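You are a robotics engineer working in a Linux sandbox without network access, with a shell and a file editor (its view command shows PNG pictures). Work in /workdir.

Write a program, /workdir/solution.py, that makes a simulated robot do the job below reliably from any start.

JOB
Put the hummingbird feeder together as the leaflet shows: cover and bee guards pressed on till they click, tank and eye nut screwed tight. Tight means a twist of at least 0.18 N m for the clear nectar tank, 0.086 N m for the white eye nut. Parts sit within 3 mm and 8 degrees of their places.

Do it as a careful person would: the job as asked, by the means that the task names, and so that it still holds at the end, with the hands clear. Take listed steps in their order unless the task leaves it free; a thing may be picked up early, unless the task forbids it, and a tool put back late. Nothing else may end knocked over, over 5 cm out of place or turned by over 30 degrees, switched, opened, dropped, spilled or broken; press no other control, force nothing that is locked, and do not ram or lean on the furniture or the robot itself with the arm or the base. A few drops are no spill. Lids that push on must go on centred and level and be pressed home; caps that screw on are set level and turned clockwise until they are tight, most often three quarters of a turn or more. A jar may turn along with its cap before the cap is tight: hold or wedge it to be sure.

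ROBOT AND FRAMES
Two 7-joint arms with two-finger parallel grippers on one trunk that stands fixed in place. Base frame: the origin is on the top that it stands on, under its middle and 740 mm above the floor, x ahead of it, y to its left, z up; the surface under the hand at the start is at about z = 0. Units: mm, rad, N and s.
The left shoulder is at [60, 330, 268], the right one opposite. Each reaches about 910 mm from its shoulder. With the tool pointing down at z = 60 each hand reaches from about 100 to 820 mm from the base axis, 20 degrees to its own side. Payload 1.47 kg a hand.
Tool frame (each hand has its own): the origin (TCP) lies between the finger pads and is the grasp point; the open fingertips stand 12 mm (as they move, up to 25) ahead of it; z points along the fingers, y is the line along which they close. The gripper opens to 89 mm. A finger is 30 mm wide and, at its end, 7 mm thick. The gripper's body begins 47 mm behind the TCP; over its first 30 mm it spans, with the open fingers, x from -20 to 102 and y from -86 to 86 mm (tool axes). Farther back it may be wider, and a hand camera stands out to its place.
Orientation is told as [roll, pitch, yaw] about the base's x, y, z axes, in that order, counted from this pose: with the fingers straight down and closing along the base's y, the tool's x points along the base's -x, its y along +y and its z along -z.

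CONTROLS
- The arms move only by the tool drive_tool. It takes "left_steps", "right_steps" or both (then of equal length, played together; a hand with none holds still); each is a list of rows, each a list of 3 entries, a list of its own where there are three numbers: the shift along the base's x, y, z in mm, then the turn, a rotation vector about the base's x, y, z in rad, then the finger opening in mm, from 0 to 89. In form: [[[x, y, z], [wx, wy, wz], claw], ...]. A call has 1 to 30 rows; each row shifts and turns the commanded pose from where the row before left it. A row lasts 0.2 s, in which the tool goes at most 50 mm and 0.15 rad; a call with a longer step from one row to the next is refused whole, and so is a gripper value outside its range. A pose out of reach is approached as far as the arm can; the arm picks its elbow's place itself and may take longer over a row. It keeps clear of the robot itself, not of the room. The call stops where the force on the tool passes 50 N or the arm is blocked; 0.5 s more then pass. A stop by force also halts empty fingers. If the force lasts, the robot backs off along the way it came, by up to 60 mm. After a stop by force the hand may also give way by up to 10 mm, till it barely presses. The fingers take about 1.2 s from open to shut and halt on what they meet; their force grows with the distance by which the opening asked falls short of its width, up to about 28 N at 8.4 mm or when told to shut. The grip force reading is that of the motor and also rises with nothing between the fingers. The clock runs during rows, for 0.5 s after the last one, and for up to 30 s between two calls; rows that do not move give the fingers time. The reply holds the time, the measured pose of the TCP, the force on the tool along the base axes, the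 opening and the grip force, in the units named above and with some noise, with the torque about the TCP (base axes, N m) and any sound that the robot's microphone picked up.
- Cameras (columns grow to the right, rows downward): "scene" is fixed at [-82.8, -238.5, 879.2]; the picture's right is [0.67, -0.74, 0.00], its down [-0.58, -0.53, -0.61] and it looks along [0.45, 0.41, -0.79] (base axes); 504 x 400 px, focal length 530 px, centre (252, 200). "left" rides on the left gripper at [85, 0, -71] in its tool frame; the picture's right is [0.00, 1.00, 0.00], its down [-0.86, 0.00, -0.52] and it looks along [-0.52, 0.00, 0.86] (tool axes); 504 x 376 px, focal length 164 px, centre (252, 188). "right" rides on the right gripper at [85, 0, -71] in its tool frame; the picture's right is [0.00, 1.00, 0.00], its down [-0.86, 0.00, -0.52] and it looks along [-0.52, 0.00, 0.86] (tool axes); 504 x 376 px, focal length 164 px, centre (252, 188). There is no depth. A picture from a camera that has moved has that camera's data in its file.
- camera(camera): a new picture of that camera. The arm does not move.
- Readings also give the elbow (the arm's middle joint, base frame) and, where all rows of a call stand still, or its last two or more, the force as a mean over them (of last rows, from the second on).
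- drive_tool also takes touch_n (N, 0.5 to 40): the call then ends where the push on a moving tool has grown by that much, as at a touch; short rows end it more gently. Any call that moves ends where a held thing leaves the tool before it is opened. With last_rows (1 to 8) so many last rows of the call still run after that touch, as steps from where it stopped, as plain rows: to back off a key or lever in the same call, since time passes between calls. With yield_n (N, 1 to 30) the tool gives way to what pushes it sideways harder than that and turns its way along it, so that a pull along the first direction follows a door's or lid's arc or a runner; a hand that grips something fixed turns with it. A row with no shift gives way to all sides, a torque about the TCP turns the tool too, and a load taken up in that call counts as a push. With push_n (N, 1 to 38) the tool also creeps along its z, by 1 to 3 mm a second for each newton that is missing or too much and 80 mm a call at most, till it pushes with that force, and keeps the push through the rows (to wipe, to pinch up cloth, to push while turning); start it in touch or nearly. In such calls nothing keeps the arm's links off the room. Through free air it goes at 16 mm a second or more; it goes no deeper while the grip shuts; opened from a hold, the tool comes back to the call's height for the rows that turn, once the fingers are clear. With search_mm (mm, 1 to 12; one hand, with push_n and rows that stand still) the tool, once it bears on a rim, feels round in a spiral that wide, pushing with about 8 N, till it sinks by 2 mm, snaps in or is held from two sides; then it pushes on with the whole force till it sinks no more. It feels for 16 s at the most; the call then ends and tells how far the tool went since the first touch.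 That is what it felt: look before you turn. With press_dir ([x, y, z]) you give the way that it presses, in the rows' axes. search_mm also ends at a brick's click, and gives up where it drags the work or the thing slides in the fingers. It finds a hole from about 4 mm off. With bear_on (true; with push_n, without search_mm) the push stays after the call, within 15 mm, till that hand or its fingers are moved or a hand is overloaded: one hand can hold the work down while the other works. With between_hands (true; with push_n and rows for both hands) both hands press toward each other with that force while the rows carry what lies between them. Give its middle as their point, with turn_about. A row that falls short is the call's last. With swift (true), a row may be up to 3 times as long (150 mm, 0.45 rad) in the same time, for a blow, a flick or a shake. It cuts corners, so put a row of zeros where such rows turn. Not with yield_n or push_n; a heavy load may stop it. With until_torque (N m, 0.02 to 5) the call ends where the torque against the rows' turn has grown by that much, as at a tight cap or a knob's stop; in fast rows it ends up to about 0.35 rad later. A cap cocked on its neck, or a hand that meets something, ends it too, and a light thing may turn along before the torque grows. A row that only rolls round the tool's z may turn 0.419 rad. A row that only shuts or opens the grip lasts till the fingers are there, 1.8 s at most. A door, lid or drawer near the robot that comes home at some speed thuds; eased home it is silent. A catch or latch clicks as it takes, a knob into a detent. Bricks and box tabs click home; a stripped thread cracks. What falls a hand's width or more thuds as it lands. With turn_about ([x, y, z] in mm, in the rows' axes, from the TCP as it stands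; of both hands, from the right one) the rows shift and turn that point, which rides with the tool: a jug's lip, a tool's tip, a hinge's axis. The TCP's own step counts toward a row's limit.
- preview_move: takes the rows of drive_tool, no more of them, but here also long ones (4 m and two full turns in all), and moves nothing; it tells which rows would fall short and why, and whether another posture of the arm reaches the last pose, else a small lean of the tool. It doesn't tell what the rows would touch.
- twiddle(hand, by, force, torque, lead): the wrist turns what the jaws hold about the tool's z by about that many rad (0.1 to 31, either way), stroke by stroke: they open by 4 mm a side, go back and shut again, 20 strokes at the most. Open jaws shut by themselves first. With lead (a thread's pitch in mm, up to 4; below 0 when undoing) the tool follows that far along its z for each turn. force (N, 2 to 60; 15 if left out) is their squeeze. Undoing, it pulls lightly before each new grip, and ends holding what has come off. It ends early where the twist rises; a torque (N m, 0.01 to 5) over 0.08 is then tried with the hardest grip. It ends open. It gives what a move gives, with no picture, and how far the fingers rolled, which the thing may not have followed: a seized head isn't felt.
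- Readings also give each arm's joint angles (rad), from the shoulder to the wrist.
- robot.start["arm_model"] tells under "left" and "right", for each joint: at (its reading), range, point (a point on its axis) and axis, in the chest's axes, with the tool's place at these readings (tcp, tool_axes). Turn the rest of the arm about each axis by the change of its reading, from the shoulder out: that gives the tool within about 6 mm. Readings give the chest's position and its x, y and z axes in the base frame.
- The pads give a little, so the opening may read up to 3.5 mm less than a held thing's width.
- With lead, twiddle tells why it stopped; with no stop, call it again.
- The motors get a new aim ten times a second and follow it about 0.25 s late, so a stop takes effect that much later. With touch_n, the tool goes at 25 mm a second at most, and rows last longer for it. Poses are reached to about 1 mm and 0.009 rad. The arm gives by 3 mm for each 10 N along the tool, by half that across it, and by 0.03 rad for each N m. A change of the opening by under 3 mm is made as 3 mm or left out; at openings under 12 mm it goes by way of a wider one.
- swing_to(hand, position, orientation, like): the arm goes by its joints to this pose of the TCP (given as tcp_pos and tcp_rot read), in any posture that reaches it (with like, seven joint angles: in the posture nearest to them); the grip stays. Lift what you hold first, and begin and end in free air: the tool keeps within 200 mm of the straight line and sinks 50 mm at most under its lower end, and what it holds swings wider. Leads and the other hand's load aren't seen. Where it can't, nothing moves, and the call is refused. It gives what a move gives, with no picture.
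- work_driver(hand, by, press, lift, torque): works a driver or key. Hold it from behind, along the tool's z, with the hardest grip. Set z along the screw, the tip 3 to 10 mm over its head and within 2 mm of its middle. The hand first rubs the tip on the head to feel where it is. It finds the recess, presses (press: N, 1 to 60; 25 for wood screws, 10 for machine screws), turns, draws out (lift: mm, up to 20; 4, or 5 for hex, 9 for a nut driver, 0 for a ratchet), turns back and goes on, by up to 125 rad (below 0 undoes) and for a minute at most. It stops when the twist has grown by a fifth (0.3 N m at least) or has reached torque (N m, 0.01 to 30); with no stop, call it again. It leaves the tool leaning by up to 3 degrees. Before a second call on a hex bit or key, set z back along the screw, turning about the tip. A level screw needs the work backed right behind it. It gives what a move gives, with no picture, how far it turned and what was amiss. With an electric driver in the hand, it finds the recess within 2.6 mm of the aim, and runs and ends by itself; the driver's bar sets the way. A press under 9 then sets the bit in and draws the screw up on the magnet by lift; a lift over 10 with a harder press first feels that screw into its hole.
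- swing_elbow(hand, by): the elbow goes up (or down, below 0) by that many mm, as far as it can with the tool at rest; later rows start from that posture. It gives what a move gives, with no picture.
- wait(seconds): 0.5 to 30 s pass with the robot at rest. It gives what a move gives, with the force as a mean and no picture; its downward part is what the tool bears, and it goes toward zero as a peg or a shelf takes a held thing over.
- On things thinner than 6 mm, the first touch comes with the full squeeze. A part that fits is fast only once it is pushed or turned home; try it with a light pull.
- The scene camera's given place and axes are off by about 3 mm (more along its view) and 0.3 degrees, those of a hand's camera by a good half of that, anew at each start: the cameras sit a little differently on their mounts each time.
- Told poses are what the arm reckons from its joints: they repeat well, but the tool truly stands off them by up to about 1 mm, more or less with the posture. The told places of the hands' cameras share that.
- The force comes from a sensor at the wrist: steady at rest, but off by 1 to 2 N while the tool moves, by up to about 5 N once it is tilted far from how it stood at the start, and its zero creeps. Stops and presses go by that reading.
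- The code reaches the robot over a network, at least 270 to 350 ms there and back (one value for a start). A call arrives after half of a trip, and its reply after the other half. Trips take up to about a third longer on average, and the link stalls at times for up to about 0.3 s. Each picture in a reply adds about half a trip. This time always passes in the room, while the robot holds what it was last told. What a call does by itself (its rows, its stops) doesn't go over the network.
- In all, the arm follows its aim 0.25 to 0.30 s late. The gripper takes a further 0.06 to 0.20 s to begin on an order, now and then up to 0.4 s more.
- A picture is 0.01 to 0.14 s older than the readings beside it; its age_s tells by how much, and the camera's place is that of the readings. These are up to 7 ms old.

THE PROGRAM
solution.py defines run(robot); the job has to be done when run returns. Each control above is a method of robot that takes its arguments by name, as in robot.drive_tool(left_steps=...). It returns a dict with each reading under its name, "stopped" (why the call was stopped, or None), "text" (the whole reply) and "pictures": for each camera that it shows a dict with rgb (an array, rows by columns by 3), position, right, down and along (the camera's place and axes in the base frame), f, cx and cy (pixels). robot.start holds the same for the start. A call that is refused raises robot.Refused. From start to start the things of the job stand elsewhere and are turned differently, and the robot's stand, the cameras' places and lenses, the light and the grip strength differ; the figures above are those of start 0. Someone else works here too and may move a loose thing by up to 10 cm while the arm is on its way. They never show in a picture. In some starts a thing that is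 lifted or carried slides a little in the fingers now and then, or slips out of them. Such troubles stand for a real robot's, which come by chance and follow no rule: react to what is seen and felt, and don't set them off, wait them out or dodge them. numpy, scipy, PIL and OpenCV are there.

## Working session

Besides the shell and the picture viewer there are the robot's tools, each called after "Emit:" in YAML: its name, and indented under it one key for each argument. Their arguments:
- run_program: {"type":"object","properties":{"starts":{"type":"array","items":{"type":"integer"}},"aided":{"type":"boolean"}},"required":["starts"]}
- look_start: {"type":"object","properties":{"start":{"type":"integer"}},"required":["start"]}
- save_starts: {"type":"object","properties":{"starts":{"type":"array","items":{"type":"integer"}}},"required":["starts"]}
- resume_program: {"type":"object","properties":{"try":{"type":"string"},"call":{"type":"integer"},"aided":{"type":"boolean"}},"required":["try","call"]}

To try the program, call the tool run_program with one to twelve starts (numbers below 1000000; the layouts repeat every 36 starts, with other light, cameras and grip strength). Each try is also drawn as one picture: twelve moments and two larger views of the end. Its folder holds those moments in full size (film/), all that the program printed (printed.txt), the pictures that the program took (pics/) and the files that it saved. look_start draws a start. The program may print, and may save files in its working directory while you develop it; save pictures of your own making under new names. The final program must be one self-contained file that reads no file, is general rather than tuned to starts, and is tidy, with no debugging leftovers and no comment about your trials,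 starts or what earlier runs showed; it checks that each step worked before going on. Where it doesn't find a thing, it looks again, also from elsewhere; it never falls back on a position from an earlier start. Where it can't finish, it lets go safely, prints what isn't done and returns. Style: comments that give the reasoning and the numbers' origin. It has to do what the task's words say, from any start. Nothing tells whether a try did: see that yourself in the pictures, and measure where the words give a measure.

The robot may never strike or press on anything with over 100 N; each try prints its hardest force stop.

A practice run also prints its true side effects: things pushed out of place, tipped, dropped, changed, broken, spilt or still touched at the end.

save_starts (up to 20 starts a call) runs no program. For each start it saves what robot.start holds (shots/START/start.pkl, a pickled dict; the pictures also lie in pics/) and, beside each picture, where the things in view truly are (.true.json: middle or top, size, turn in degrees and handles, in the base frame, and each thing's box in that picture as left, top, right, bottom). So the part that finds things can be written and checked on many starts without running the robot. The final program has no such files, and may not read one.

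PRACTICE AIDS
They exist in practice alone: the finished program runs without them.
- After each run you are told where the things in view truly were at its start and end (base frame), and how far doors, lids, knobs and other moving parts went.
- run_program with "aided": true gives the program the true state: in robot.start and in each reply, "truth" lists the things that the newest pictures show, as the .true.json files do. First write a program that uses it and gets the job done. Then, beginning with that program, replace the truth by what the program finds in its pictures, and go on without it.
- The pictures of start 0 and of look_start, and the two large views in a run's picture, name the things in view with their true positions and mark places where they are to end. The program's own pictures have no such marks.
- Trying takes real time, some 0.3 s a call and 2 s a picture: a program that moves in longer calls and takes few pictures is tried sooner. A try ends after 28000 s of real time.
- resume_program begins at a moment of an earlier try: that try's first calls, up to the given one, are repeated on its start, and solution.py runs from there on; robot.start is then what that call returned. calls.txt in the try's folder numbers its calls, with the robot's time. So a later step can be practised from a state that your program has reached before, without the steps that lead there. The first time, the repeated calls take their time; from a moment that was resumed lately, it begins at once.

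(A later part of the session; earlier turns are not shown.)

```bash
cd /workdir && cat src/80_job.py
```

```text
# ======================================================================================
# The job
# ======================================================================================

class Step:
    """One picture of the leaflet. seats: the part's poses on the cover. entry, lean: see Seat.
    proud: a part that first bears higher than this over its seat has missed the hole.
    press: the most (N) that it is pressed with in the grip to make it click.
    torque (N m), pitch: how tight it has to be screwed, and on what thread."""

    def __init__(self, kind, seats, entry, proud=3.5, lean=25 * DEG, press=0, torque=0.0, pitch=0.0):
        self.kind, self.seats, self.entry, self.proud, self.lean = kind, seats, entry, proud, lean
        self.press, self.torque, self.pitch = press, torque, pitch


def four_seats(radius, z):
    return [spin(EZ, k * PI / 2) @ pose((radius, 0, z)) for k in range(4)]


# Heights are those at which the parts come to rest. Both threads are 9 mm long.
STEPS = [Step(COVER, [np.eye(4)], 10, 6, lean=40 * DEG, press=48),
         Step(PERCH, four_seats(SOCKET_AT, DECK), 13, lean=32 * DEG),
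         Step(FLOWER, four_seats(TUBE_AT, DECK), 20),
         Step(GUARD, four_seats(TUBE_AT, DECK + 11.2), 9, press=22),
         Step(TANK, [pose(DECK * EZ)], 20, 12.5, torque=0.18, pitch=4.0),
         Step(HAT, [pose((DECK + TANK_TOP - 14) * EZ)], 61),
         Step(MOAT, [pose((DECK + TANK_TOP + 16) * EZ)], 33),
         Step(NUT, [pose((DECK + TANK_TOP + 38) * EZ)], 12, 12.5, torque=0.086, pitch=1.5)]
THREAD = 9.0

# The finished feeder's outline from above, perches included.
FOOTPRINT = np.concatenate([COVER.cloud] + [apply(S, PERCH.cloud) for S in STEPS[1].seats])[:, :2]
FOOTPRINT = FOOTPRINT[np.linalg.norm(FOOTPRINT, axis=1) > 64]
FOOTPRINT = FOOTPRINT[np.unique(np.round(FOOTPRINT / 3), axis=0, return_index=True)[1]]


def beside_feeder(thing, X):
    """How far, seen from above, a thing lies from the finished feeder with its cover at X."""
    cloud = apply(inv(X) @ thing.X, thing.kind.cloud)[:, :2]
    return float(cKDTree(FOOTPRINT).query(cloud)[0].min())


def attempt(work, *arguments):
    """Whatever goes wrong in a piece of work, be it a refused call, leaves room for a new try."""
    try:
        work(*arguments)
    except Exception as trouble:
        print(f"Trouble: {trouble}.")


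class Builder(Watcher):
    """Puts the feeder together."""

    def __init__(self, robot):
        super().__init__(robot)
        self.barred = []        # tool poses at which a grip has failed
        self.detours = 0        # how often the next part has been set down on its way
        self.yaw = 0.0          # that the cover is to get
        self.doubts = []        # what is fitted but not as it should be
        self.held_back = np.zeros(3)        # the sum of the shifts made under the present push

    # ---- What to do next -------------------------------------------------------------

    def base(self):
        """The basin, with or without its cover."""
        return self.feeder or self.find(BASIN)[0]

    def cover_pose(self):
        if self.feeder is not None:
            return self.feeder.X
        return pose(self.base().X[:3, 3] + COVER_SEAT * EZ, rot(EZ * self.yaw))

    def find(self, kind):
        """The loose parts of a kind, the best seen first; looks the table over if none is known."""
        for turn in (0.0, 0.35, -0.35):
            if self.scene.loose(kind):
                break
            self.survey(turn)
        if not self.scene.loose(kind):
            raise Trouble(f"no {kind.name} is to be found")
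        return sorted(self.scene.loose(kind), key=lambda t: -t.rating)

    def free_seats(self, step):
        if step.kind is COVER:
            return [] if self.feeder else step.seats
        taken = [t.seat for t in self.feeder_parts() if t.kind is step.kind]
        return [S for S in step.seats if all(norm((S - T)[:3, 3]) > 10 for T in taken)]

    def seats(self, step):
        X = self.cover_pose()
        return [Seat(step.kind, X @ S, step.entry, step.lean, step.torque > 0) for S in self.free_seats(step)]

    def strain(self, hand, points):
        """By how much places lie outside the ring in which an arm works most freely."""
        radius = np.linalg.norm((points - self.rig.arms[hand].shoulder)[..., :2], axis=-1)
        return np.maximum(np.abs(radius - 450) - 100, 0)

    def fitters(self):
        """The hand that reaches the feeder best, and the other if it does nearly as well."""
        strains = {hand: self.strain(hand, self.base().middle) for hand in HANDS}
        hands = sorted(HANDS, key=strains.get)
        return hands[:1 + int(strains[hands[1]] < strains[hands[0]] + 50)]

    def spots(self, kind, hand, count, without=None):
        """Free places on the table that this hand reaches, as does a hand that reaches the feeder."""
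        scene, feeder = self.scene, self.base().middle
        x, y = (a.ravel() for a in np.meshgrid(np.arange(100, 800, 20.0), np.arange(-800, 800, 20.0)))
        places = np.c_[x, y, 0 * x]
        size = kind.radius if kind is not TANK else 30
        free = np.linalg.norm(places - feeder * (1, 1, 0), axis=1) - 130
        for thing in scene.things:
            if thing is not without:
                free = np.minimum(free, box_distances(thing.kind.box, apply(inv(thing.X), places))[0])
        for foot in [arm.shoulder * (1, 1, 0) for arm in self.rig.arms.values()] + [np.zeros(3)]:
            free = np.minimum(free, np.linalg.norm(places - foot, axis=1) - 200)
        strain = self.strain(hand, places) + self.strain(self.fitters()[0], places)
        cost = np.maximum(size + 90 - free, 0) + 0.5 * strain + 0.05 * np.linalg.norm(places - feeder, axis=1)
        out = []
        for margin, k in itertools.product((70, 25), np.argsort(cost)):     # from the table's edge
            if len(out) == count:
                break
            if (free[k] > size + 12 and scene.on_table(places[k], size + margin)
                    and all(norm(places[k] - p) > 70 for p in out)):
                out.append(places[k])
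        return out

    def plan(self, thing, goals_for, hands=HANDS):
        """The cheapest plan of either hand; goals_for(hand) gives the goals."""
        best = None
        for hand in hands:
            goals = goals_for(hand)
            plan = goals and Planner(self.room(hand, thing), hand, thing.kind).plan(thing.X, goals, self.barred)
            if plan:
                plan.cost += 0.2 * (hand in self.aside) + 0.3 * (hand not in self.calibrated)
                best = plan if best is None or plan.cost < best.cost else best
        return best

    def plan_aside(self, thing, hands=HANDS):
        """A plan to a free place, lying as it is best fitted from, or else a step toward that."""
        kind, best = thing.kind, None
        now = kind.lie_of(thing.X)[0]
        lies = sorted(range(len(kind.lies)), key=lambda k: (k > 0, k == now, -kind.lies[k] @ kind.lies[0]))
        for count in (3, 10):
            for k in lies:
                plan = self.plan(thing, lambda hand: [Spot(kind, kind.lies[k], xy)
                                                      for xy in self.spots(kind, hand, count, thing)], hands)
                if plan:
                    # Taking it once more will cost about 3.5. A mere change of place helps once.
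                    plan.cost += (k > 0) * (3.5 + (k == now) * (20 if thing.moved else 6))
                    best = plan if best is None or plan.cost < best.cost else best
                if best and best.cost < 6:
                    return best
            if best:
                break
        return best

    def plan_for(self, thing, step, hands=HANDS):
        """Straight to a seat, unless that is awkward and setting the part down first is not."""
        direct = None
        if step:        # where setting it down hasn't brought it to a fitter, either hand will do
            for some in [self.fitters(), HANDS][:1 + thing.moved]:
                direct = direct or self.plan(thing, lambda _: self.seats(step), [h for h in some if h in hands])
        if direct and direct.cost < 3 + self.tries:
            return direct
        aside = self.plan_aside(thing, hands)
        return aside if not direct or (aside and aside.cost + 1 < direct.cost) else direct

    # ---- Taking and letting go -------------------------------------------------------

    def fetch(self, kind, step, only=None):
        """Takes a part of that kind, for the step's seats if it can be, else for a free place.
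        Gives the plan; None if the only part that was wanted has gone."""
        thing, looked = only, {}
        for _ in range(8):
            if thing in self.scene.things and (thing is only or thing in looked):
                things = [thing]
            elif only is not None:
                return None
            else:       # those nearest to the feeder would be in the way later
                things = self.find(kind)[:kind.count]
                things.sort(key=lambda t: norm(t.middle - self.base().middle))
            # The hand that has just looked at it has the first say.
            plans = ((t, looked.get(t) in HANDS and self.plan_for(t, step, [looked[t]]) or self.plan_for(t, step))
                     for t in things)
            thing, plan = next(((t, p) for t, p in plans if p), (things[0], None))
            self.note("plan", kind.name, thing.X, plan)
            if plan is None:
                if looked.get(thing) == "afresh":
                    return self.fetch_neighbour(thing, step)
                # Its pose may be mistaken, and the grips that failed may have done so for that.
                looked[thing], thing.range, self.barred = "afresh", np.inf, []
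                self.look_round(thing.middle)
            elif isinstance(plan.goal, Seat) and plan.hand not in self.calibrated:
                self.calibrate(plan.hand, self.base())
            elif looked.get(thing) == plan.hand:
                self.take(thing, plan)
                return plan
            else:
                before = thing.middle
                self.inspect(plan.hand, thing, plan.pick)
                looked[thing] = plan.hand if norm(thing.middle - before) < 25 else None
        raise Trouble(f"the {kind.name} could not be taken")

    def fetch_neighbour(self, thing, step):
        """Where the hand can't get at a part, it clears away the nearest other one."""
        def distance(t):
            return box_distances(t.kind.box, apply(inv(t.X), thing.middle[None]))[0, 0]

        near = [t for kind in PARTS[1:] for t in self.scene.loose(kind) if t is not thing and distance(t) < 130]
        neighbour = step and next((t for t in sorted(near, key=distance) if self.plan_aside(t)), None)
        if not neighbour:
            raise Trouble(f"there is no way to take the {thing.kind.name}")
        return self.fetch(neighbour.kind, None, neighbour)

    def stand_off(self, kind, G, width):
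        """How far back along its fingers the hand is free of a part that it holds at G."""
        nearest = apply(inv(G), kind.hull)[:, 2].min()
        return float(np.clip(tip_z(open_for(width)) - nearest + 6, 12, 45))

    def take(self, thing, plan):
        rig, hand, kind = self.rig, plan.hand, thing.kind
        rig.fingers(hand, open_for(plan.width))
        before = backed(plan.pick, self.stand_off(kind, plan.G, plan.width))
        if not self.visit(hand, before) or not rig.in_reach(hand, rig.rows(hand, [plan.pick, plan.lifted])):
            self.barred.append(plan.pick)
            raise Trouble(f"the {hand} hand can't get at the {kind.name}")
        rig.settle_at(hand, before)
        thing.range = np.inf        # from here on it may have been disturbed
        stopped = rig.drive(hand, [plan.pick], mm=4, touch_n=5)
        if not stopped:
            rig.settle_at(hand, plan.pick, 0.6)
            rig.fingers(hand, 0)
        if stopped or not -4 < rig.opening(hand) - plan.width < 2:
            self.barred.append(plan.pick)
            rig.fingers(hand, open_for(plan.width))
            rig.drive(hand, [before])
            raise Trouble(f"the grip on the {kind.name} failed")
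        # The pads centre the part and square it up; what is left of the hand's error stays.
        off = (inv(plan.pick) @ rig.tool(hand))[:3, 3]
        self.load = Load(hand, kind, plan.G @ pose(off * (1, 0, 1)), plan.width, thing.X)
        self.scene.things.remove(thing)
        self.move(hand, [plan.lifted], mm=11)

    def let_go(self):
        """Opens the fingers a little and draws them back; gives the part as it was left."""
        rig, load, self.load = self.rig, self.load, None
        thing = Thing(load.kind, rig.tool(load.hand) @ inv(load.G))
        thing.moved = True
        self.scene.things.append(thing)
        rig.fingers(load.hand, open_for(load.width))
        back = backed(rig.tool(load.hand), self.stand_off(load.kind, load.G, load.width))
        rig.drive(load.hand, [back], mm=15)
        return thing

    def lower(self, T, below, force):
        """Sinks till it bears with that force, at most so far below pose T; False if it doesn't."""
        rig, hand = self.rig, self.load.hand
        at = rig.tool(hand)
        stopped = rig.drive(hand, [shifted(at, (T[2, 3] - below - at[2, 3]) * EZ)], mm=1.5, touch_n=force)
        if stopped and "force on the tool changed" not in stopped:
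            raise Trouble(f"setting the {self.load.kind.name} down was stopped ({stopped})")
        return bool(stopped)

    def bring_over(self, T, height):
        above = shifted(T, height * EZ)
        self.travel(self.load.hand, above)
        self.rig.settle_at(self.load.hand, above)

    def rest_for(self, goals, like):
        """The best pose for the load at one of the goals; of equals, the one most like a pose."""
        load = self.load
        planner = Planner(self.room(load.hand), load.hand, load.kind, 0.0)
        rests = [planner.best_rest(goal, load.G, load.width, like=like) + (goal,) for goal in goals]
        cost, rest, goal = min(rests, key=lambda r: r[0], default=(np.inf, None, None))
        return rest, goal

    def free_rest(self):
        """Where the load can be left: lying as well as this grip allows, or else where it lay."""
        load, kind = self.load, self.load.kind
        places = self.spots(kind, load.hand, 8)
        lies = sorted(kind.lies, key=lambda d: Spot(kind, d, (0, 0)).lean(load.G) - (d is kind.lies[0]))
        back = [Seat(kind, load.origin, LIFT, twins=False)]
        for goals in [[Spot(kind, d, xy) for xy in places] for d in lies] + [back]:
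            rest, goal = self.rest_for(goals, None)
            if rest is not None:
                return rest, goal
        raise Trouble(f"there is no place for the {kind.name}")

    def put_down(self, plan=None):
        """Sets the load down, once a look has shown that the place is still free."""
        load, kind = self.load, self.load.kind
< truncated lines 294-356 >
... (step.torque and self.last_heard() == "pop"):
                self.press_on_top(hand, thing)
        if step.press and not self.clicked():
            raise Trouble(f"the {name} did not click")
        if self.last_heard() == "pop":
            self.doubts.append(f"something came unclicked when the {name} was fitted")
        self.check_seat(hand, step, thing, inv(self.cover_pose()) @ rest)
        return True

    def slide_in(self, step, T):
        """Lowers the load into its seat, feeling for the hole if it bears on the rim."""
        rig, hand = self.rig, self.load.hand

        def is_in():
            return rig.tool(hand)[2, 3] - T[2, 3] <= step.proud or self.clicked()

        if not self.lower(T, 10, 7):
            return False
        self.note("touch", step.kind.name, (rig.tool(hand) - T)[:3, 3])
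        if rig.tool(hand)[2, 3] > T[2, 3] + step.entry + 1.5:
            self.load.slid = True       # that is higher than any rim, so it is held otherwise
        elif not is_in():
            rig.stand(hand, 3, push_n=9, search_mm=3, press_dir=[0, 0, -1])
            if not is_in():     # it may have found the hole and be jammed in it
                rig.drive(hand, [shifted(rig.tool(hand), 4 * EZ)])
                if not self.lower(T, 10, 7):
                    return False
            self.note("after search", (rig.tool(hand) - T)[:3, 3])
        return is_in()

    def caught(self):
        """Pulls lightly: a load that has caught brings the feeder's weight (1.8 N and more) with
        it, and is then set down again."""
        rig, load = self.rig, self.load
        rig.play(load.hand, rig.slide(load.hand, 7 * EZ, 3) + rig.still(load.hand, 3))
        extra = load.weight - rig.read(load.hand, "contact_force")[2]
        self.note("pull", extra)
        if extra > 0.9:
            rig.play(load.hand, rig.slide(load.hand, -6 * EZ, 4))
        return extra > 0.9

    def last_heard(self):
        """A push fit snaps or clicks as it takes, and pops when it comes apart."""
        return (["nothing"] + re.findall("snap|click|pop", " ".join(self.rig.sounds)))[-1]

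    def clicked(self):
        return self.last_heard() in ("snap", "click")

    def hold_back(self, hand, start):
        """Under load the arm creeps outward and would drag the feeder; this shift undoes that.
        The arm gives by 0.15 mm for each newton across the tool."""
        off = start - self.rig.tool(hand)[:3, 3] + 0.15 * self.rig.read(hand, "contact_force")
        shift = np.clip(off, -2, 2) * (1, 1, 0)
        self.held_back = self.held_back + shift
        return shift

    def relieve(self, hand):
        """Takes the push off, and those shifts with it, or the hand would spring on letting go."""
        rig, shift, self.held_back = self.rig, -self.held_back, np.zeros(3)
        if rig.read(hand, "contact_force")[2] > 5:
            rig.play(hand, rig.slide(hand, shift, 6), push_n=3, press_dir=[0, 0, -1])

    def press(self, hand, most):
        """Pushes harder and harder till the click is heard. Past the 38 N that push_n goes to,
        each mm that the arm is told to sink adds 2.2 N."""
        rig, start = self.rig, self.rig.tool(hand)[:3, 3]
        for push in (15, 22, 28, 33, 38, 42, 45, 48):
            if self.clicked() or push > most:
                break
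            back = self.hold_back(hand, start)
            if push <= 38:
                rig.play(hand, rig.slide(hand, back, 5), push_n=push, press_dir=[0, 0, -1])
            else:
                sink = np.clip((push - rig.read(hand, "contact_force")[2]) / 2.2, 0, 2.5)
                rig.play(hand, rig.slide(hand, back - sink * EZ, 2) + rig.still(hand, 2))
            self.note("press", push, rig.tool(hand)[:3, 3] - start, rig.read(hand, "contact_force"), rig.sounds)
        self.relieve(hand)

    def press_on_top(self, hand, thing):
        """The pads can't push as hard as the shut fingertips can."""
        rig, at = self.rig, self.rig.tool(hand)
        top = apply(thing.X, (0, 0, thing.kind.hull[:, 2].max()))
        T = turned(at, align(at[:3, 2], -EZ), at[:3, 3])
        T[:3, 3] = top + (tip_z(0) + 12) * EZ
        self.rise(hand, T[2, 3])
        rig.fingers(hand, 0)
        rig.drive(hand, [T])
        rig.settle_at(hand, T)
        rig.drive(hand, [shifted(T, -25 * EZ)], mm=1.5, touch_n=5)
        self.press(hand, 48)
        rig.play(hand, rig.slide(hand, 20 * EZ, 3))

    def roll(self, hand):
        return self.rig.arms[hand].polar(self.rig.tool(hand), self.rig.joints(hand))[3]

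    def turn(self, hand, angle, row, shift=np.zeros(3), **options):
        """Turns the tool clockwise in rows of that many rad; gives the reason if it was stopped."""
        count = math.ceil(abs(angle) / row)
        rows = [[(shift / count).tolist(), [0, 0, -angle / count], 0]] * count
        return self.rig.play(hand, rows, **options)

    def screw(self, step, T):
        """Turns the load clockwise, stroke by stroke, till it is tight; T: the tool's pose then.
        False: it has not caught the thread, or was cocked and has been turned back."""
        rig, hand = self.rig, self.load.hand
        start, zeros = rig.tool(hand)[:3, 3], [rig.twist(hand)]
        length = 2 * PI * THREAD / step.pitch
        total, best = 0.0, 0.0
        for _ in range(30):
            if self.roll(hand) < -2.1 or not self.holds():
                if len(zeros) == 1 and not (self.holds() and self.caught()):
                    return False
                place = np.r_[start[:2], max(start[2] - total / length * THREAD, T[2, 3])]
                zeros.append(self.regrip(place))
            before, zero = self.roll(hand), np.mean(zeros[-4:])
            # With so light a push the feeder turns along before harm is done.
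            stopped = self.turn(hand, before + 2.5, 0.2, push_n=7, until_torque=0.6 * step.torque)
            twist = rig.twist(hand) - zero
            self.note("twist", twist, total + before - self.roll(hand), stopped is not None, rig.tool(hand)[:3, 3], rig.read(hand, "contact_force"))
            if stopped or twist > 0.6 * step.torque or total > 1.3 * length:
                best = max(best, self.tighten(hand, step.torque, zero))
            total += before - self.roll(hand)
            if best > step.torque and len(zeros) == 1 and rig.tool(hand)[2, 3] > T[2, 3] + THREAD / 2:
                self.turn(hand, -total - 0.3, 0.1)
                return False
            if best > 1.5 * step.torque or total > 1.8 * length:
                break
        if best < 1.1 * step.torque:
            self.doubts.append(f"the {step.kind.name} is not tight ({best:.2f} N m)")
        return True

    def tighten(self, hand, torque, zero):
        """Short turns, up to 1.5 times the twist asked for; gives the most that was reached.
        The feeder is held by its friction on the table, 10 to 15 mm times the push. A hard push
        on its top can lever the cover off, so the push grows only when the twist doesn't."""
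        rig, start = self.rig, self.rig.tool(hand)[:3, 3]
        best, push = 0.0, 90 * torque
        for count in range(24):
            if best > 1.5 * torque or self.roll(hand) < -2.6 or (count > 6 and best < 0.6 * torque):
                break
            self.turn(hand, 0.06, 0.015, self.hold_back(hand, start), push_n=min(push, 36))
            twist = rig.twist(hand) - zero
            self.note("tighten", twist, push, rig.tool(hand)[:3, 3] - start, rig.read(hand, "contact_force"))
            if 0.6 * torque < twist < best + 0.15 * torque:
                push += 12 * torque
            best = max(best, twist)
        self.relieve(hand)
        return best

    def regrip(self, place):
        """Lets go, winds the wrist back and grips again there; gives the torque sensor's zero."""
        rig, load, hand = self.rig, self.load, self.load.hand
        at, angle = rig.tool(hand), PI if load.kind.fold else 1.45 * PI
        at = turned(at, align(at[:3, 2], -EZ), at[:3, 3])
        again = pose(place, rot(angle * EZ) @ at[:3, :3])
        # The fingers have to clear the nut's eye, and the palm the tank's stem.
        rig.asked[hand] = open_for(max(load.width, 29))
        up = [shifted(turned(at, a * EZ, at[:3, 3]), 8 * EZ) for a in (0, angle / 2, angle)]
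        rig.play(hand, rig.still(hand, 1) + rig.rows(hand, up[:1])
                 + rig.rows(hand, up[1:], rad=0.4, start=up[0]) + rig.rows(hand, [again], start=up[-1]))
        rig.settle_at(hand, again, 1.0)
        zero = rig.twist(hand)
        rig.fingers(hand, 0)
        if not self.holds():
            self.lost = self.let_go().middle
            raise Trouble(f"the new grip on the {load.kind.name} failed")
        return zero

    def on_thread(self, step):
        """The part of a step that has been left standing on its thread, if any."""
        seat = self.cover_pose() @ step.seats[0]
        return next((t for t in self.scene.loose(step.kind) if step.torque and t.X[2, 2] > 0.98
                     and norm((t.X - seat)[:2, 3]) < 30 and abs((t.X - seat)[2, 3]) < 15), None)

    def go_on_screwing(self, step, thing):
        """Grips such a part where it stands, without lifting it."""
        hand = self.fitters()[0]
        self.measure_base(hand, None, apply(thing.X, thing.kind.hull)[:, 2].max() + 60)
        self.inspect(hand, thing)
        plan = self.on_thread(step) and self.plan(thing, lambda _: self.seats(step), [hand])
        if plan:
            plan.lifted = plan.pick
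            self.take(thing, plan)
            self.rig.sounds.clear()
            self.load.weight = 0.0
            if not self.make_fast(step, plan.rest):
                self.put_down()

    def check_seat(self, hand, step, thing, place):
        """Looks whether the part is in its seat; if not, it is looked for like a fallen one."""
        scene, kind = self.scene, step.kind
        if kind is COVER:
            scene.things.remove(self.base())
            thing.kind, thing.X, self.feeder = BOWL, upright(thing.X, COVER_SEAT), thing
        else:
            thing.seat, thing.X = place, self.feeder.X @ place
        top = max(apply(t.X, t.kind.hull)[:, 2].max() for t in self.feeder_parts())
        pictures = self.measure_base(hand, self.rig.tool(hand), top + 55)
        if kind is not COVER:
            others = [t for t in scene.things if t is not thing]
            X, found = fit(kind, thing.X, pictures, (2, 2, 4, 0.1, 0.1, 0.2), (4, 2, 1.5), others=others)
            overlap = scene.overlap(thing, pictures, 2)
            self.note("seated", kind.name, (X - thing.X)[:3, 3], kind.turn_between(X, thing.X) / DEG, found, overlap)
            if found < 0.5 and overlap < 0.3 and not (step.press or step.torque):
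                scene.things.remove(thing)
                self.lost = thing.middle
                raise Trouble(f"the {kind.name} is not in its seat")
        self.check_perches(pictures)
        self.tries, self.detours, self.barred = 0, 0, []

    def make_room(self, width, kinds=PARTS):
        """Moves away the parts that are within that width of where the feeder will be. Before
        the cover is on, it is first given the turn that keeps the feeder clearest of all else."""
        for _ in range(6):
            base = self.base()
            things = [t for t in self.scene.things
                      if t is not base and t.seat is None and t.kind is not COVER]
            if self.feeder is None:
                def crowding(yaw):
                    X = pose(base.X[:3, 3], rot(EZ * yaw))
                    return sum((1 if t.kind in PARTS else 3) * max(25 - beside_feeder(t, X), 0) ** 2
                               for t in things)
                self.yaw = min(np.arange(0, 90, 5) * DEG, key=crowding)
            close = [t for t in things if t.kind in kinds and not t.moved
                     and beside_feeder(t, self.cover_pose()) < width]
            if not close:
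                return
            plan = self.fetch(close[0].kind, None, close[0])
            if plan:
                self.put_down(plan)

    def advance(self, step):
        """One try at bringing one part of the step nearer to its seat."""
        if TANK in self.scene.missing():        # standing, it is tall enough to be in the arms' way
            self.find(TANK)
        if self.on_thread(step):
            return self.go_on_screwing(step, self.on_thread(step))
        if self.detours == 3:       # something may be in the hand's way at the seat
            self.detours += 1
            self.make_room(35)
        elif step.kind is COVER and self.tries < 3:
            self.make_room(10)
        elif step.kind is TANK and self.tries < 3:
            self.make_room(50, [HAT])       # tightening may swing the perches over it
            self.make_room(75, [MOAT, NUT])     # the fitted hat will keep the hand that far off
        plan = self.fetch(step.kind, step)
        if plan and isinstance(plan.goal, Seat):
            self.fit_on(step, plan)
        elif plan:
            self.detours += 1
            self.put_down(plan)

    def recover(self):
        """After trouble: looks where a part has fallen, and frees the hands."""
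        rig, load = self.rig, self.load
        if load is not None and not self.holds():
            self.load, self.lost = None, rig.tool(load.hand)[:3, 3]
        if self.lost is not None:
            near, self.lost = self.lost, None
            self.look_round(near)
        if self.load is not None:
            self.put_down()

    def next_step(self):
        return next((step for step in STEPS if self.free_seats(step)), None)

    def prepare(self):
        self.find_leaflet()
        self.get_ready()
        self.survey()

    def go_on(self):
        if self.scene.table is None:
            self.prepare()
        self.recover()
        self.advance(self.next_step())

    def free_hands(self):
        """Sets down what is still held, right where it is if there is no better place."""
        rig = self.rig
        if self.load is not None:
            attempt(self.recover)
        if self.load is not None:
            at = rig.tool(self.load.hand)
            rig.drive(self.load.hand, [shifted(at, -at[2, 3] * EZ)], mm=5, touch_n=3)
            self.let_go()

    def build(self):
        """Gives up after ten tries at one part, or when the arms have run into things thrice."""
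        while self.next_step() and self.tries < 10 and self.bumps < 3:
            self.tries += 1
            attempt(self.go_on)
        attempt(self.free_hands)
        for hand in HANDS:
            attempt(self.step_aside, hand)

    def undone(self):
        """What is still to be done, in words."""
        if self.feeder is None:
            return ["the cover is not on the basin, and nothing is fitted to it"]
        return self.doubts + [f"{len(self.free_seats(step))} x {step.kind.name} not fitted"
                              for step in STEPS if self.free_seats(step)]
```

```bash
cd /workdir && sed -n 288,362p src/80_job.py; cat src/70_move.py src/90_run.py
```

```text
                return rest, goal
        raise Trouble(f"there is no place for the {kind.name}")

    def put_down(self, plan=None):
        """Sets the load down, once a look has shown that the place is still free."""
        load, kind = self.load, self.load.kind
        for attempt in range(3):
            rest, goal = self.free_rest() if attempt or plan is None else (plan.rest, plan.goal)
            near, T = apply(rest, kind.middle), rest @ load.G
            pictures = self.look(load.hand, near * (1, 1, 0), 20, T[2, 3] + 60, T)
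            self.scene.update(pictures, near, 150)
            rest, goal = self.rest_for([goal], rest)
            if rest is not None and (isinstance(goal, Seat) or self.room(load.hand).gap(rest, kind.box) > 5):
                drop = apply(rest, kind.hull)[:, 2].min()
                self.bring_over(rest @ load.G, goal.entry)
                self.lower(rest @ load.G, 0 if drop > 0.2 else 5, 3)
                return self.let_go()
        raise Trouble(f"the {kind.name} could not be set down")

    # ---- Fitting ---------------------------------------------------------------------

    def measure_base(self, hand, like, height):
        """Looks at the feeder from that TCP height, and follows it if it has been moved."""
        for _ in range(3):
            base = self.base()
            mark = self.landmark() or base
            near = mark.middle
            pictures = self.look(hand, near, mark.kind.radius, height - near[2], like, self.feeder_parts() + [base])
            if self.feeder is None:
                self.scene.update(pictures, near, 200, base)
                found = bool(self.scene.loose(BASIN))
            else:
                found = self.measure_feeder(pictures)
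                if found:
                    self.scene.update(pictures, self.feeder.middle, 170)
            if found and norm((self.base().middle - near)[:2]) < 25:
                return pictures
        raise Trouble("the feeder is not to be found")

    def fit_on(self, step, plan):
        """Takes the load to its seat and makes it fast; where it won't go in, puts it down."""
        rig, load, hand, rest = self.rig, self.load, plan.hand, plan.rest
        for _ in range(3):
            before, T = self.cover_pose(), rest @ load.G
            self.measure_base(hand, T, T[2, 3] + step.entry + 35)
            rest, seat = self.rest_for(self.seats(step), self.cover_pose() @ inv(before) @ rest)
            if rest is None or (load.slid and step.torque and self.tries < 6):
                break
            T = rest @ load.G
            self.bring_over(T, step.entry + 6)
            rig.sounds.clear()
            load.weight = rig.read(hand, "contact_force")[2]
            if (self.slide_in(step, T) or self.caught()) and self.make_fast(step, rest):
                return
            self.rise(hand, T[2, 3] + step.entry + 10)
            if load.slid:
                break
        self.put_down()

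    def make_fast(self, step, rest):
        """Screws or presses the load home, lets go and checks it; False if it isn't on its thread."""
        hand, name = self.load.hand, step.kind.name
        if step.torque and not self.screw(step, rest @ self.load.G):
            return False
        self.press(hand, step.press)
        thing = self.let_go()
        # A pop while screwing is the cover's; a push down the feeder's axis clicks it on again.
        for _ in range(3):
            if (step.kind is GUARD and not self.clicked()) or (step.torque and self.last_heard() == "pop"):
                self.press_on_top(hand, thing)
        if step.press and not self.clicked():
            raise Trouble(f"the {name} did not click")
        if self.last_heard() == "pop":
            self.doubts.append(f"something came unclicked when the {name} was fitted")
        self.check_seat(hand, step, thing, inv(self.cover_pose()) @ rest)


# ======================================================================================
# Moving about
# ======================================================================================

class Trouble(Exception):
    """A step has not worked. It may be tried again after a new look."""


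class Load:
    """A part in a hand. G: the tool's pose in the part's frame. origin: where it lay."""

    def __init__(self, hand, kind, G, width, origin):
        self.hand, self.kind, self.G, self.width, self.origin = hand, kind, G, width, origin
        self.slid = False       # whether it has been seen or felt to move between the pads
        self.weight = 0.0       # the upward force read just before it was lowered to its seat


HIGH = 350.0        # a tool at this height clears the leaflet (265 mm) and the finished feeder


class Mover:
    """Takes the hands from place to place, one at a time while the other waits aside."""

    def __init__(self, robot):
        self.rig, self.scene = Rig(robot), Scene()
        self.load = None            # the Load while a part is held
        self.aside = set()          # the hands that are parked
        self.bumps = 0              # moves that were stopped by a force
        self.lost = None            # a place where things have to be looked at anew

    def room(self, hand, without=None, now=False):
        """The room with the other arm as it stands now, or else as it will stand once parked."""
        rig, idle = self.rig, other(hand)
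        q = rig.joints(idle)
        if not now and idle not in self.aside:
            q = next((rig.arms[idle].posture(T) for T in self.parking_places(idle)), q)
        return Room(rig.arms[hand], np.r_[MAST, rig.arms[idle].balls(q)],
                    [t for t in self.scene.things if t is not without], self.scene.leaflet)

    def state(self, hand):
        """The opening that the fingers have or are going to, and the hand's load."""
        load = self.load if self.load is not None and self.load.hand == hand else None
        return max(self.rig.asked[hand], self.rig.opening(hand)), load

    def holds(self):
        """The pads give, so the opening may read 3.5 mm less than the part is wide."""
        return self.rig.opening(self.load.hand) > max(self.load.width - 5, 1.2)

    def move(self, hand, poses, **options):
        """A drive that has to arrive."""
        stopped = self.rig.drive(hand, poses, **options)
        self.check_arrival(hand, poses[-1], stopped)

    def check_arrival(self, hand, goal, stopped):
        if self.state(hand)[1] is not None and not self.holds():
            raise Trouble(f"the {self.load.kind.name} has slipped out")
        # The arm may still be on its way, or have been sprung by a push when it set out.
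        for again in (lambda: self.rig.stand(hand, 3), lambda: self.rig.drive(hand, [goal], mm=4)):
            if not stopped and 3 < norm((goal - self.rig.tool(hand))[:3, 3]) < 20:
                stopped = again()
        off = inv(goal) @ self.rig.tool(hand)
        if "force" in (stopped or ""):
            self.bumps, self.lost = self.bumps + 1, self.rig.tool(hand)[:3, 3]
        if stopped or norm(off[:3, 3]) > 4 or norm(rotvec(off)) > 0.06:
            raise Trouble(f"the {hand} hand did not arrive ({stopped or 'out of reach'})")

    def rise(self, hand, z):
        T = self.rig.tool(hand)
        if T[2, 3] < z - 2:
            self.rig.drive(hand, [shifted(T, (z - T[2, 3]) * EZ)])

    def elbow_up(self, hand):
        rig = self.rig
        if not rig.arms[hand].is_up(rig.joints(hand), 24 * DEG):
            rig.call("swing_elbow", hand=hand, by=400)

    def right_posture(self, hand):
        """Brings the arm into the postures that the planning counts on, by its joints if need be.
        Such a swing may sink by 50 mm and stray by 200 mm, so it is made high up."""
        rig, arm = self.rig, self.rig.arms[hand]
        self.elbow_up(hand)
        if arm.is_up(rig.joints(hand), 45 * DEG):
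            return
        azimuth, radius, _, roll, *_ = arm.polar(rig.tool(hand))
        if not self.follow_route(hand, arm.pose_at(azimuth, np.clip(radius, 330, 550), HIGH + 90, roll)):
            self.rise(hand, HIGH + 90)
        room = self.room(hand, now=True)
        poses = [arm.pose_at(arm.side * a * DEG, 380, HIGH + 90) for a in (0, 30, -30, 60)]
        for T in sorted(poses, key=lambda T: -min(room.behind(T[:3, 3]), 250)):
            try:
                rig.call("swing_to", hand=hand, position=T[:3, 3].tolist(), like=arm.posture(T).tolist(),
                         orientation=Rotation.from_matrix(T[:3, :3] @ DOWN).as_euler("xyz").tolist())
                return
            except rig.robot.Refused:
                continue

    def get_ready(self):
        """Lifts both hands and turns their last joints away from the ends of their range."""
        for hand in HANDS:
            self.rise(hand, HIGH)
            arm = self.rig.arms[hand]
            at = arm.polar(self.rig.tool(hand), self.rig.joints(hand))
            self.rig.drive(hand, [arm.pose_at(*at[:3], np.clip(at[3], -1.8, 1.8))])
            self.right_posture(hand)

    def parking_places(self, hand):
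        """High up, and as far from the other arm as the railing allows."""
        arm = self.rig.arms[hand]
        room = Room(arm, MAST, [], self.scene.leaflet)
        for azimuth, radius in itertools.product((60, 85, 110, 135, 35, 15, 0, -15), (400, 330, 270)):
            T = arm.pose_at(arm.side * azimuth * DEG, radius, HIGH)
            if room.allows(T, 89.0):
                yield T

    def step_aside(self, hand):
        if hand not in self.aside:
            self.right_posture(hand)
            if any(self.follow_route(hand, T) for T in itertools.islice(self.parking_places(hand), 5)):
                self.aside.add(hand)

    def visit(self, hand, goal, opening=None):
        """Takes a hand to a pose, where empty fingers get that opening; False if there is no way."""
        self.step_aside(other(hand))
        self.aside.discard(hand)
        self.right_posture(hand)
        return self.follow_route(hand, goal, opening if self.state(hand)[1] is None else None)

    def can_look_from(self, room, hand, T):
        """Empty fingers are opened wide for a picture."""
        opening, load = self.state(hand)
        return room.allows(T, 89.0 if load is None else opening, load)

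    def travel(self, hand, goal):
        if not self.visit(hand, goal):
            raise Trouble(f"there is no free way for the {hand} hand")

    def follow_route(self, hand, goal, opening=None):
        """Takes the first free way that the robot's own preview passes; False if there is none."""
        rig = self.rig
        router = Router(self.room(hand, now=True), rig.tool(hand), rig.joints(hand), goal, *self.state(hand))
        for legs in router.ways():
            stride = max(2, math.ceil(sum(map(len, legs)) / (ROWS - len(legs))))
            rows = rig.rows(hand, [T for leg in legs for T in leg[::-stride][::-1]], np.inf, np.inf)
            if len(rows) > 1 and not rig.in_reach(hand, rows):
                continue
            rows, at = [], None
            for leg in legs:        # a still row at each corner keeps the arm from cutting it
                rows += rig.still(hand, int(at is not None)) + rig.rows(hand, leg, start=at)
                at = leg[-1]
            if opening not in (None, rig.asked[hand]):
                rig.asked[hand] = opening
                rows += rig.still(hand, 1)
            self.check_arrival(hand, goal, rig.play(hand, rows))
            self.elbow_up(hand)
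            return True
        return False


def run(robot):
    builder = Builder(robot)
    builder.build()
    undone = builder.undone()
    print("Not done: " + "; ".join(undone) + "." if undone else "The feeder is put together.")
```

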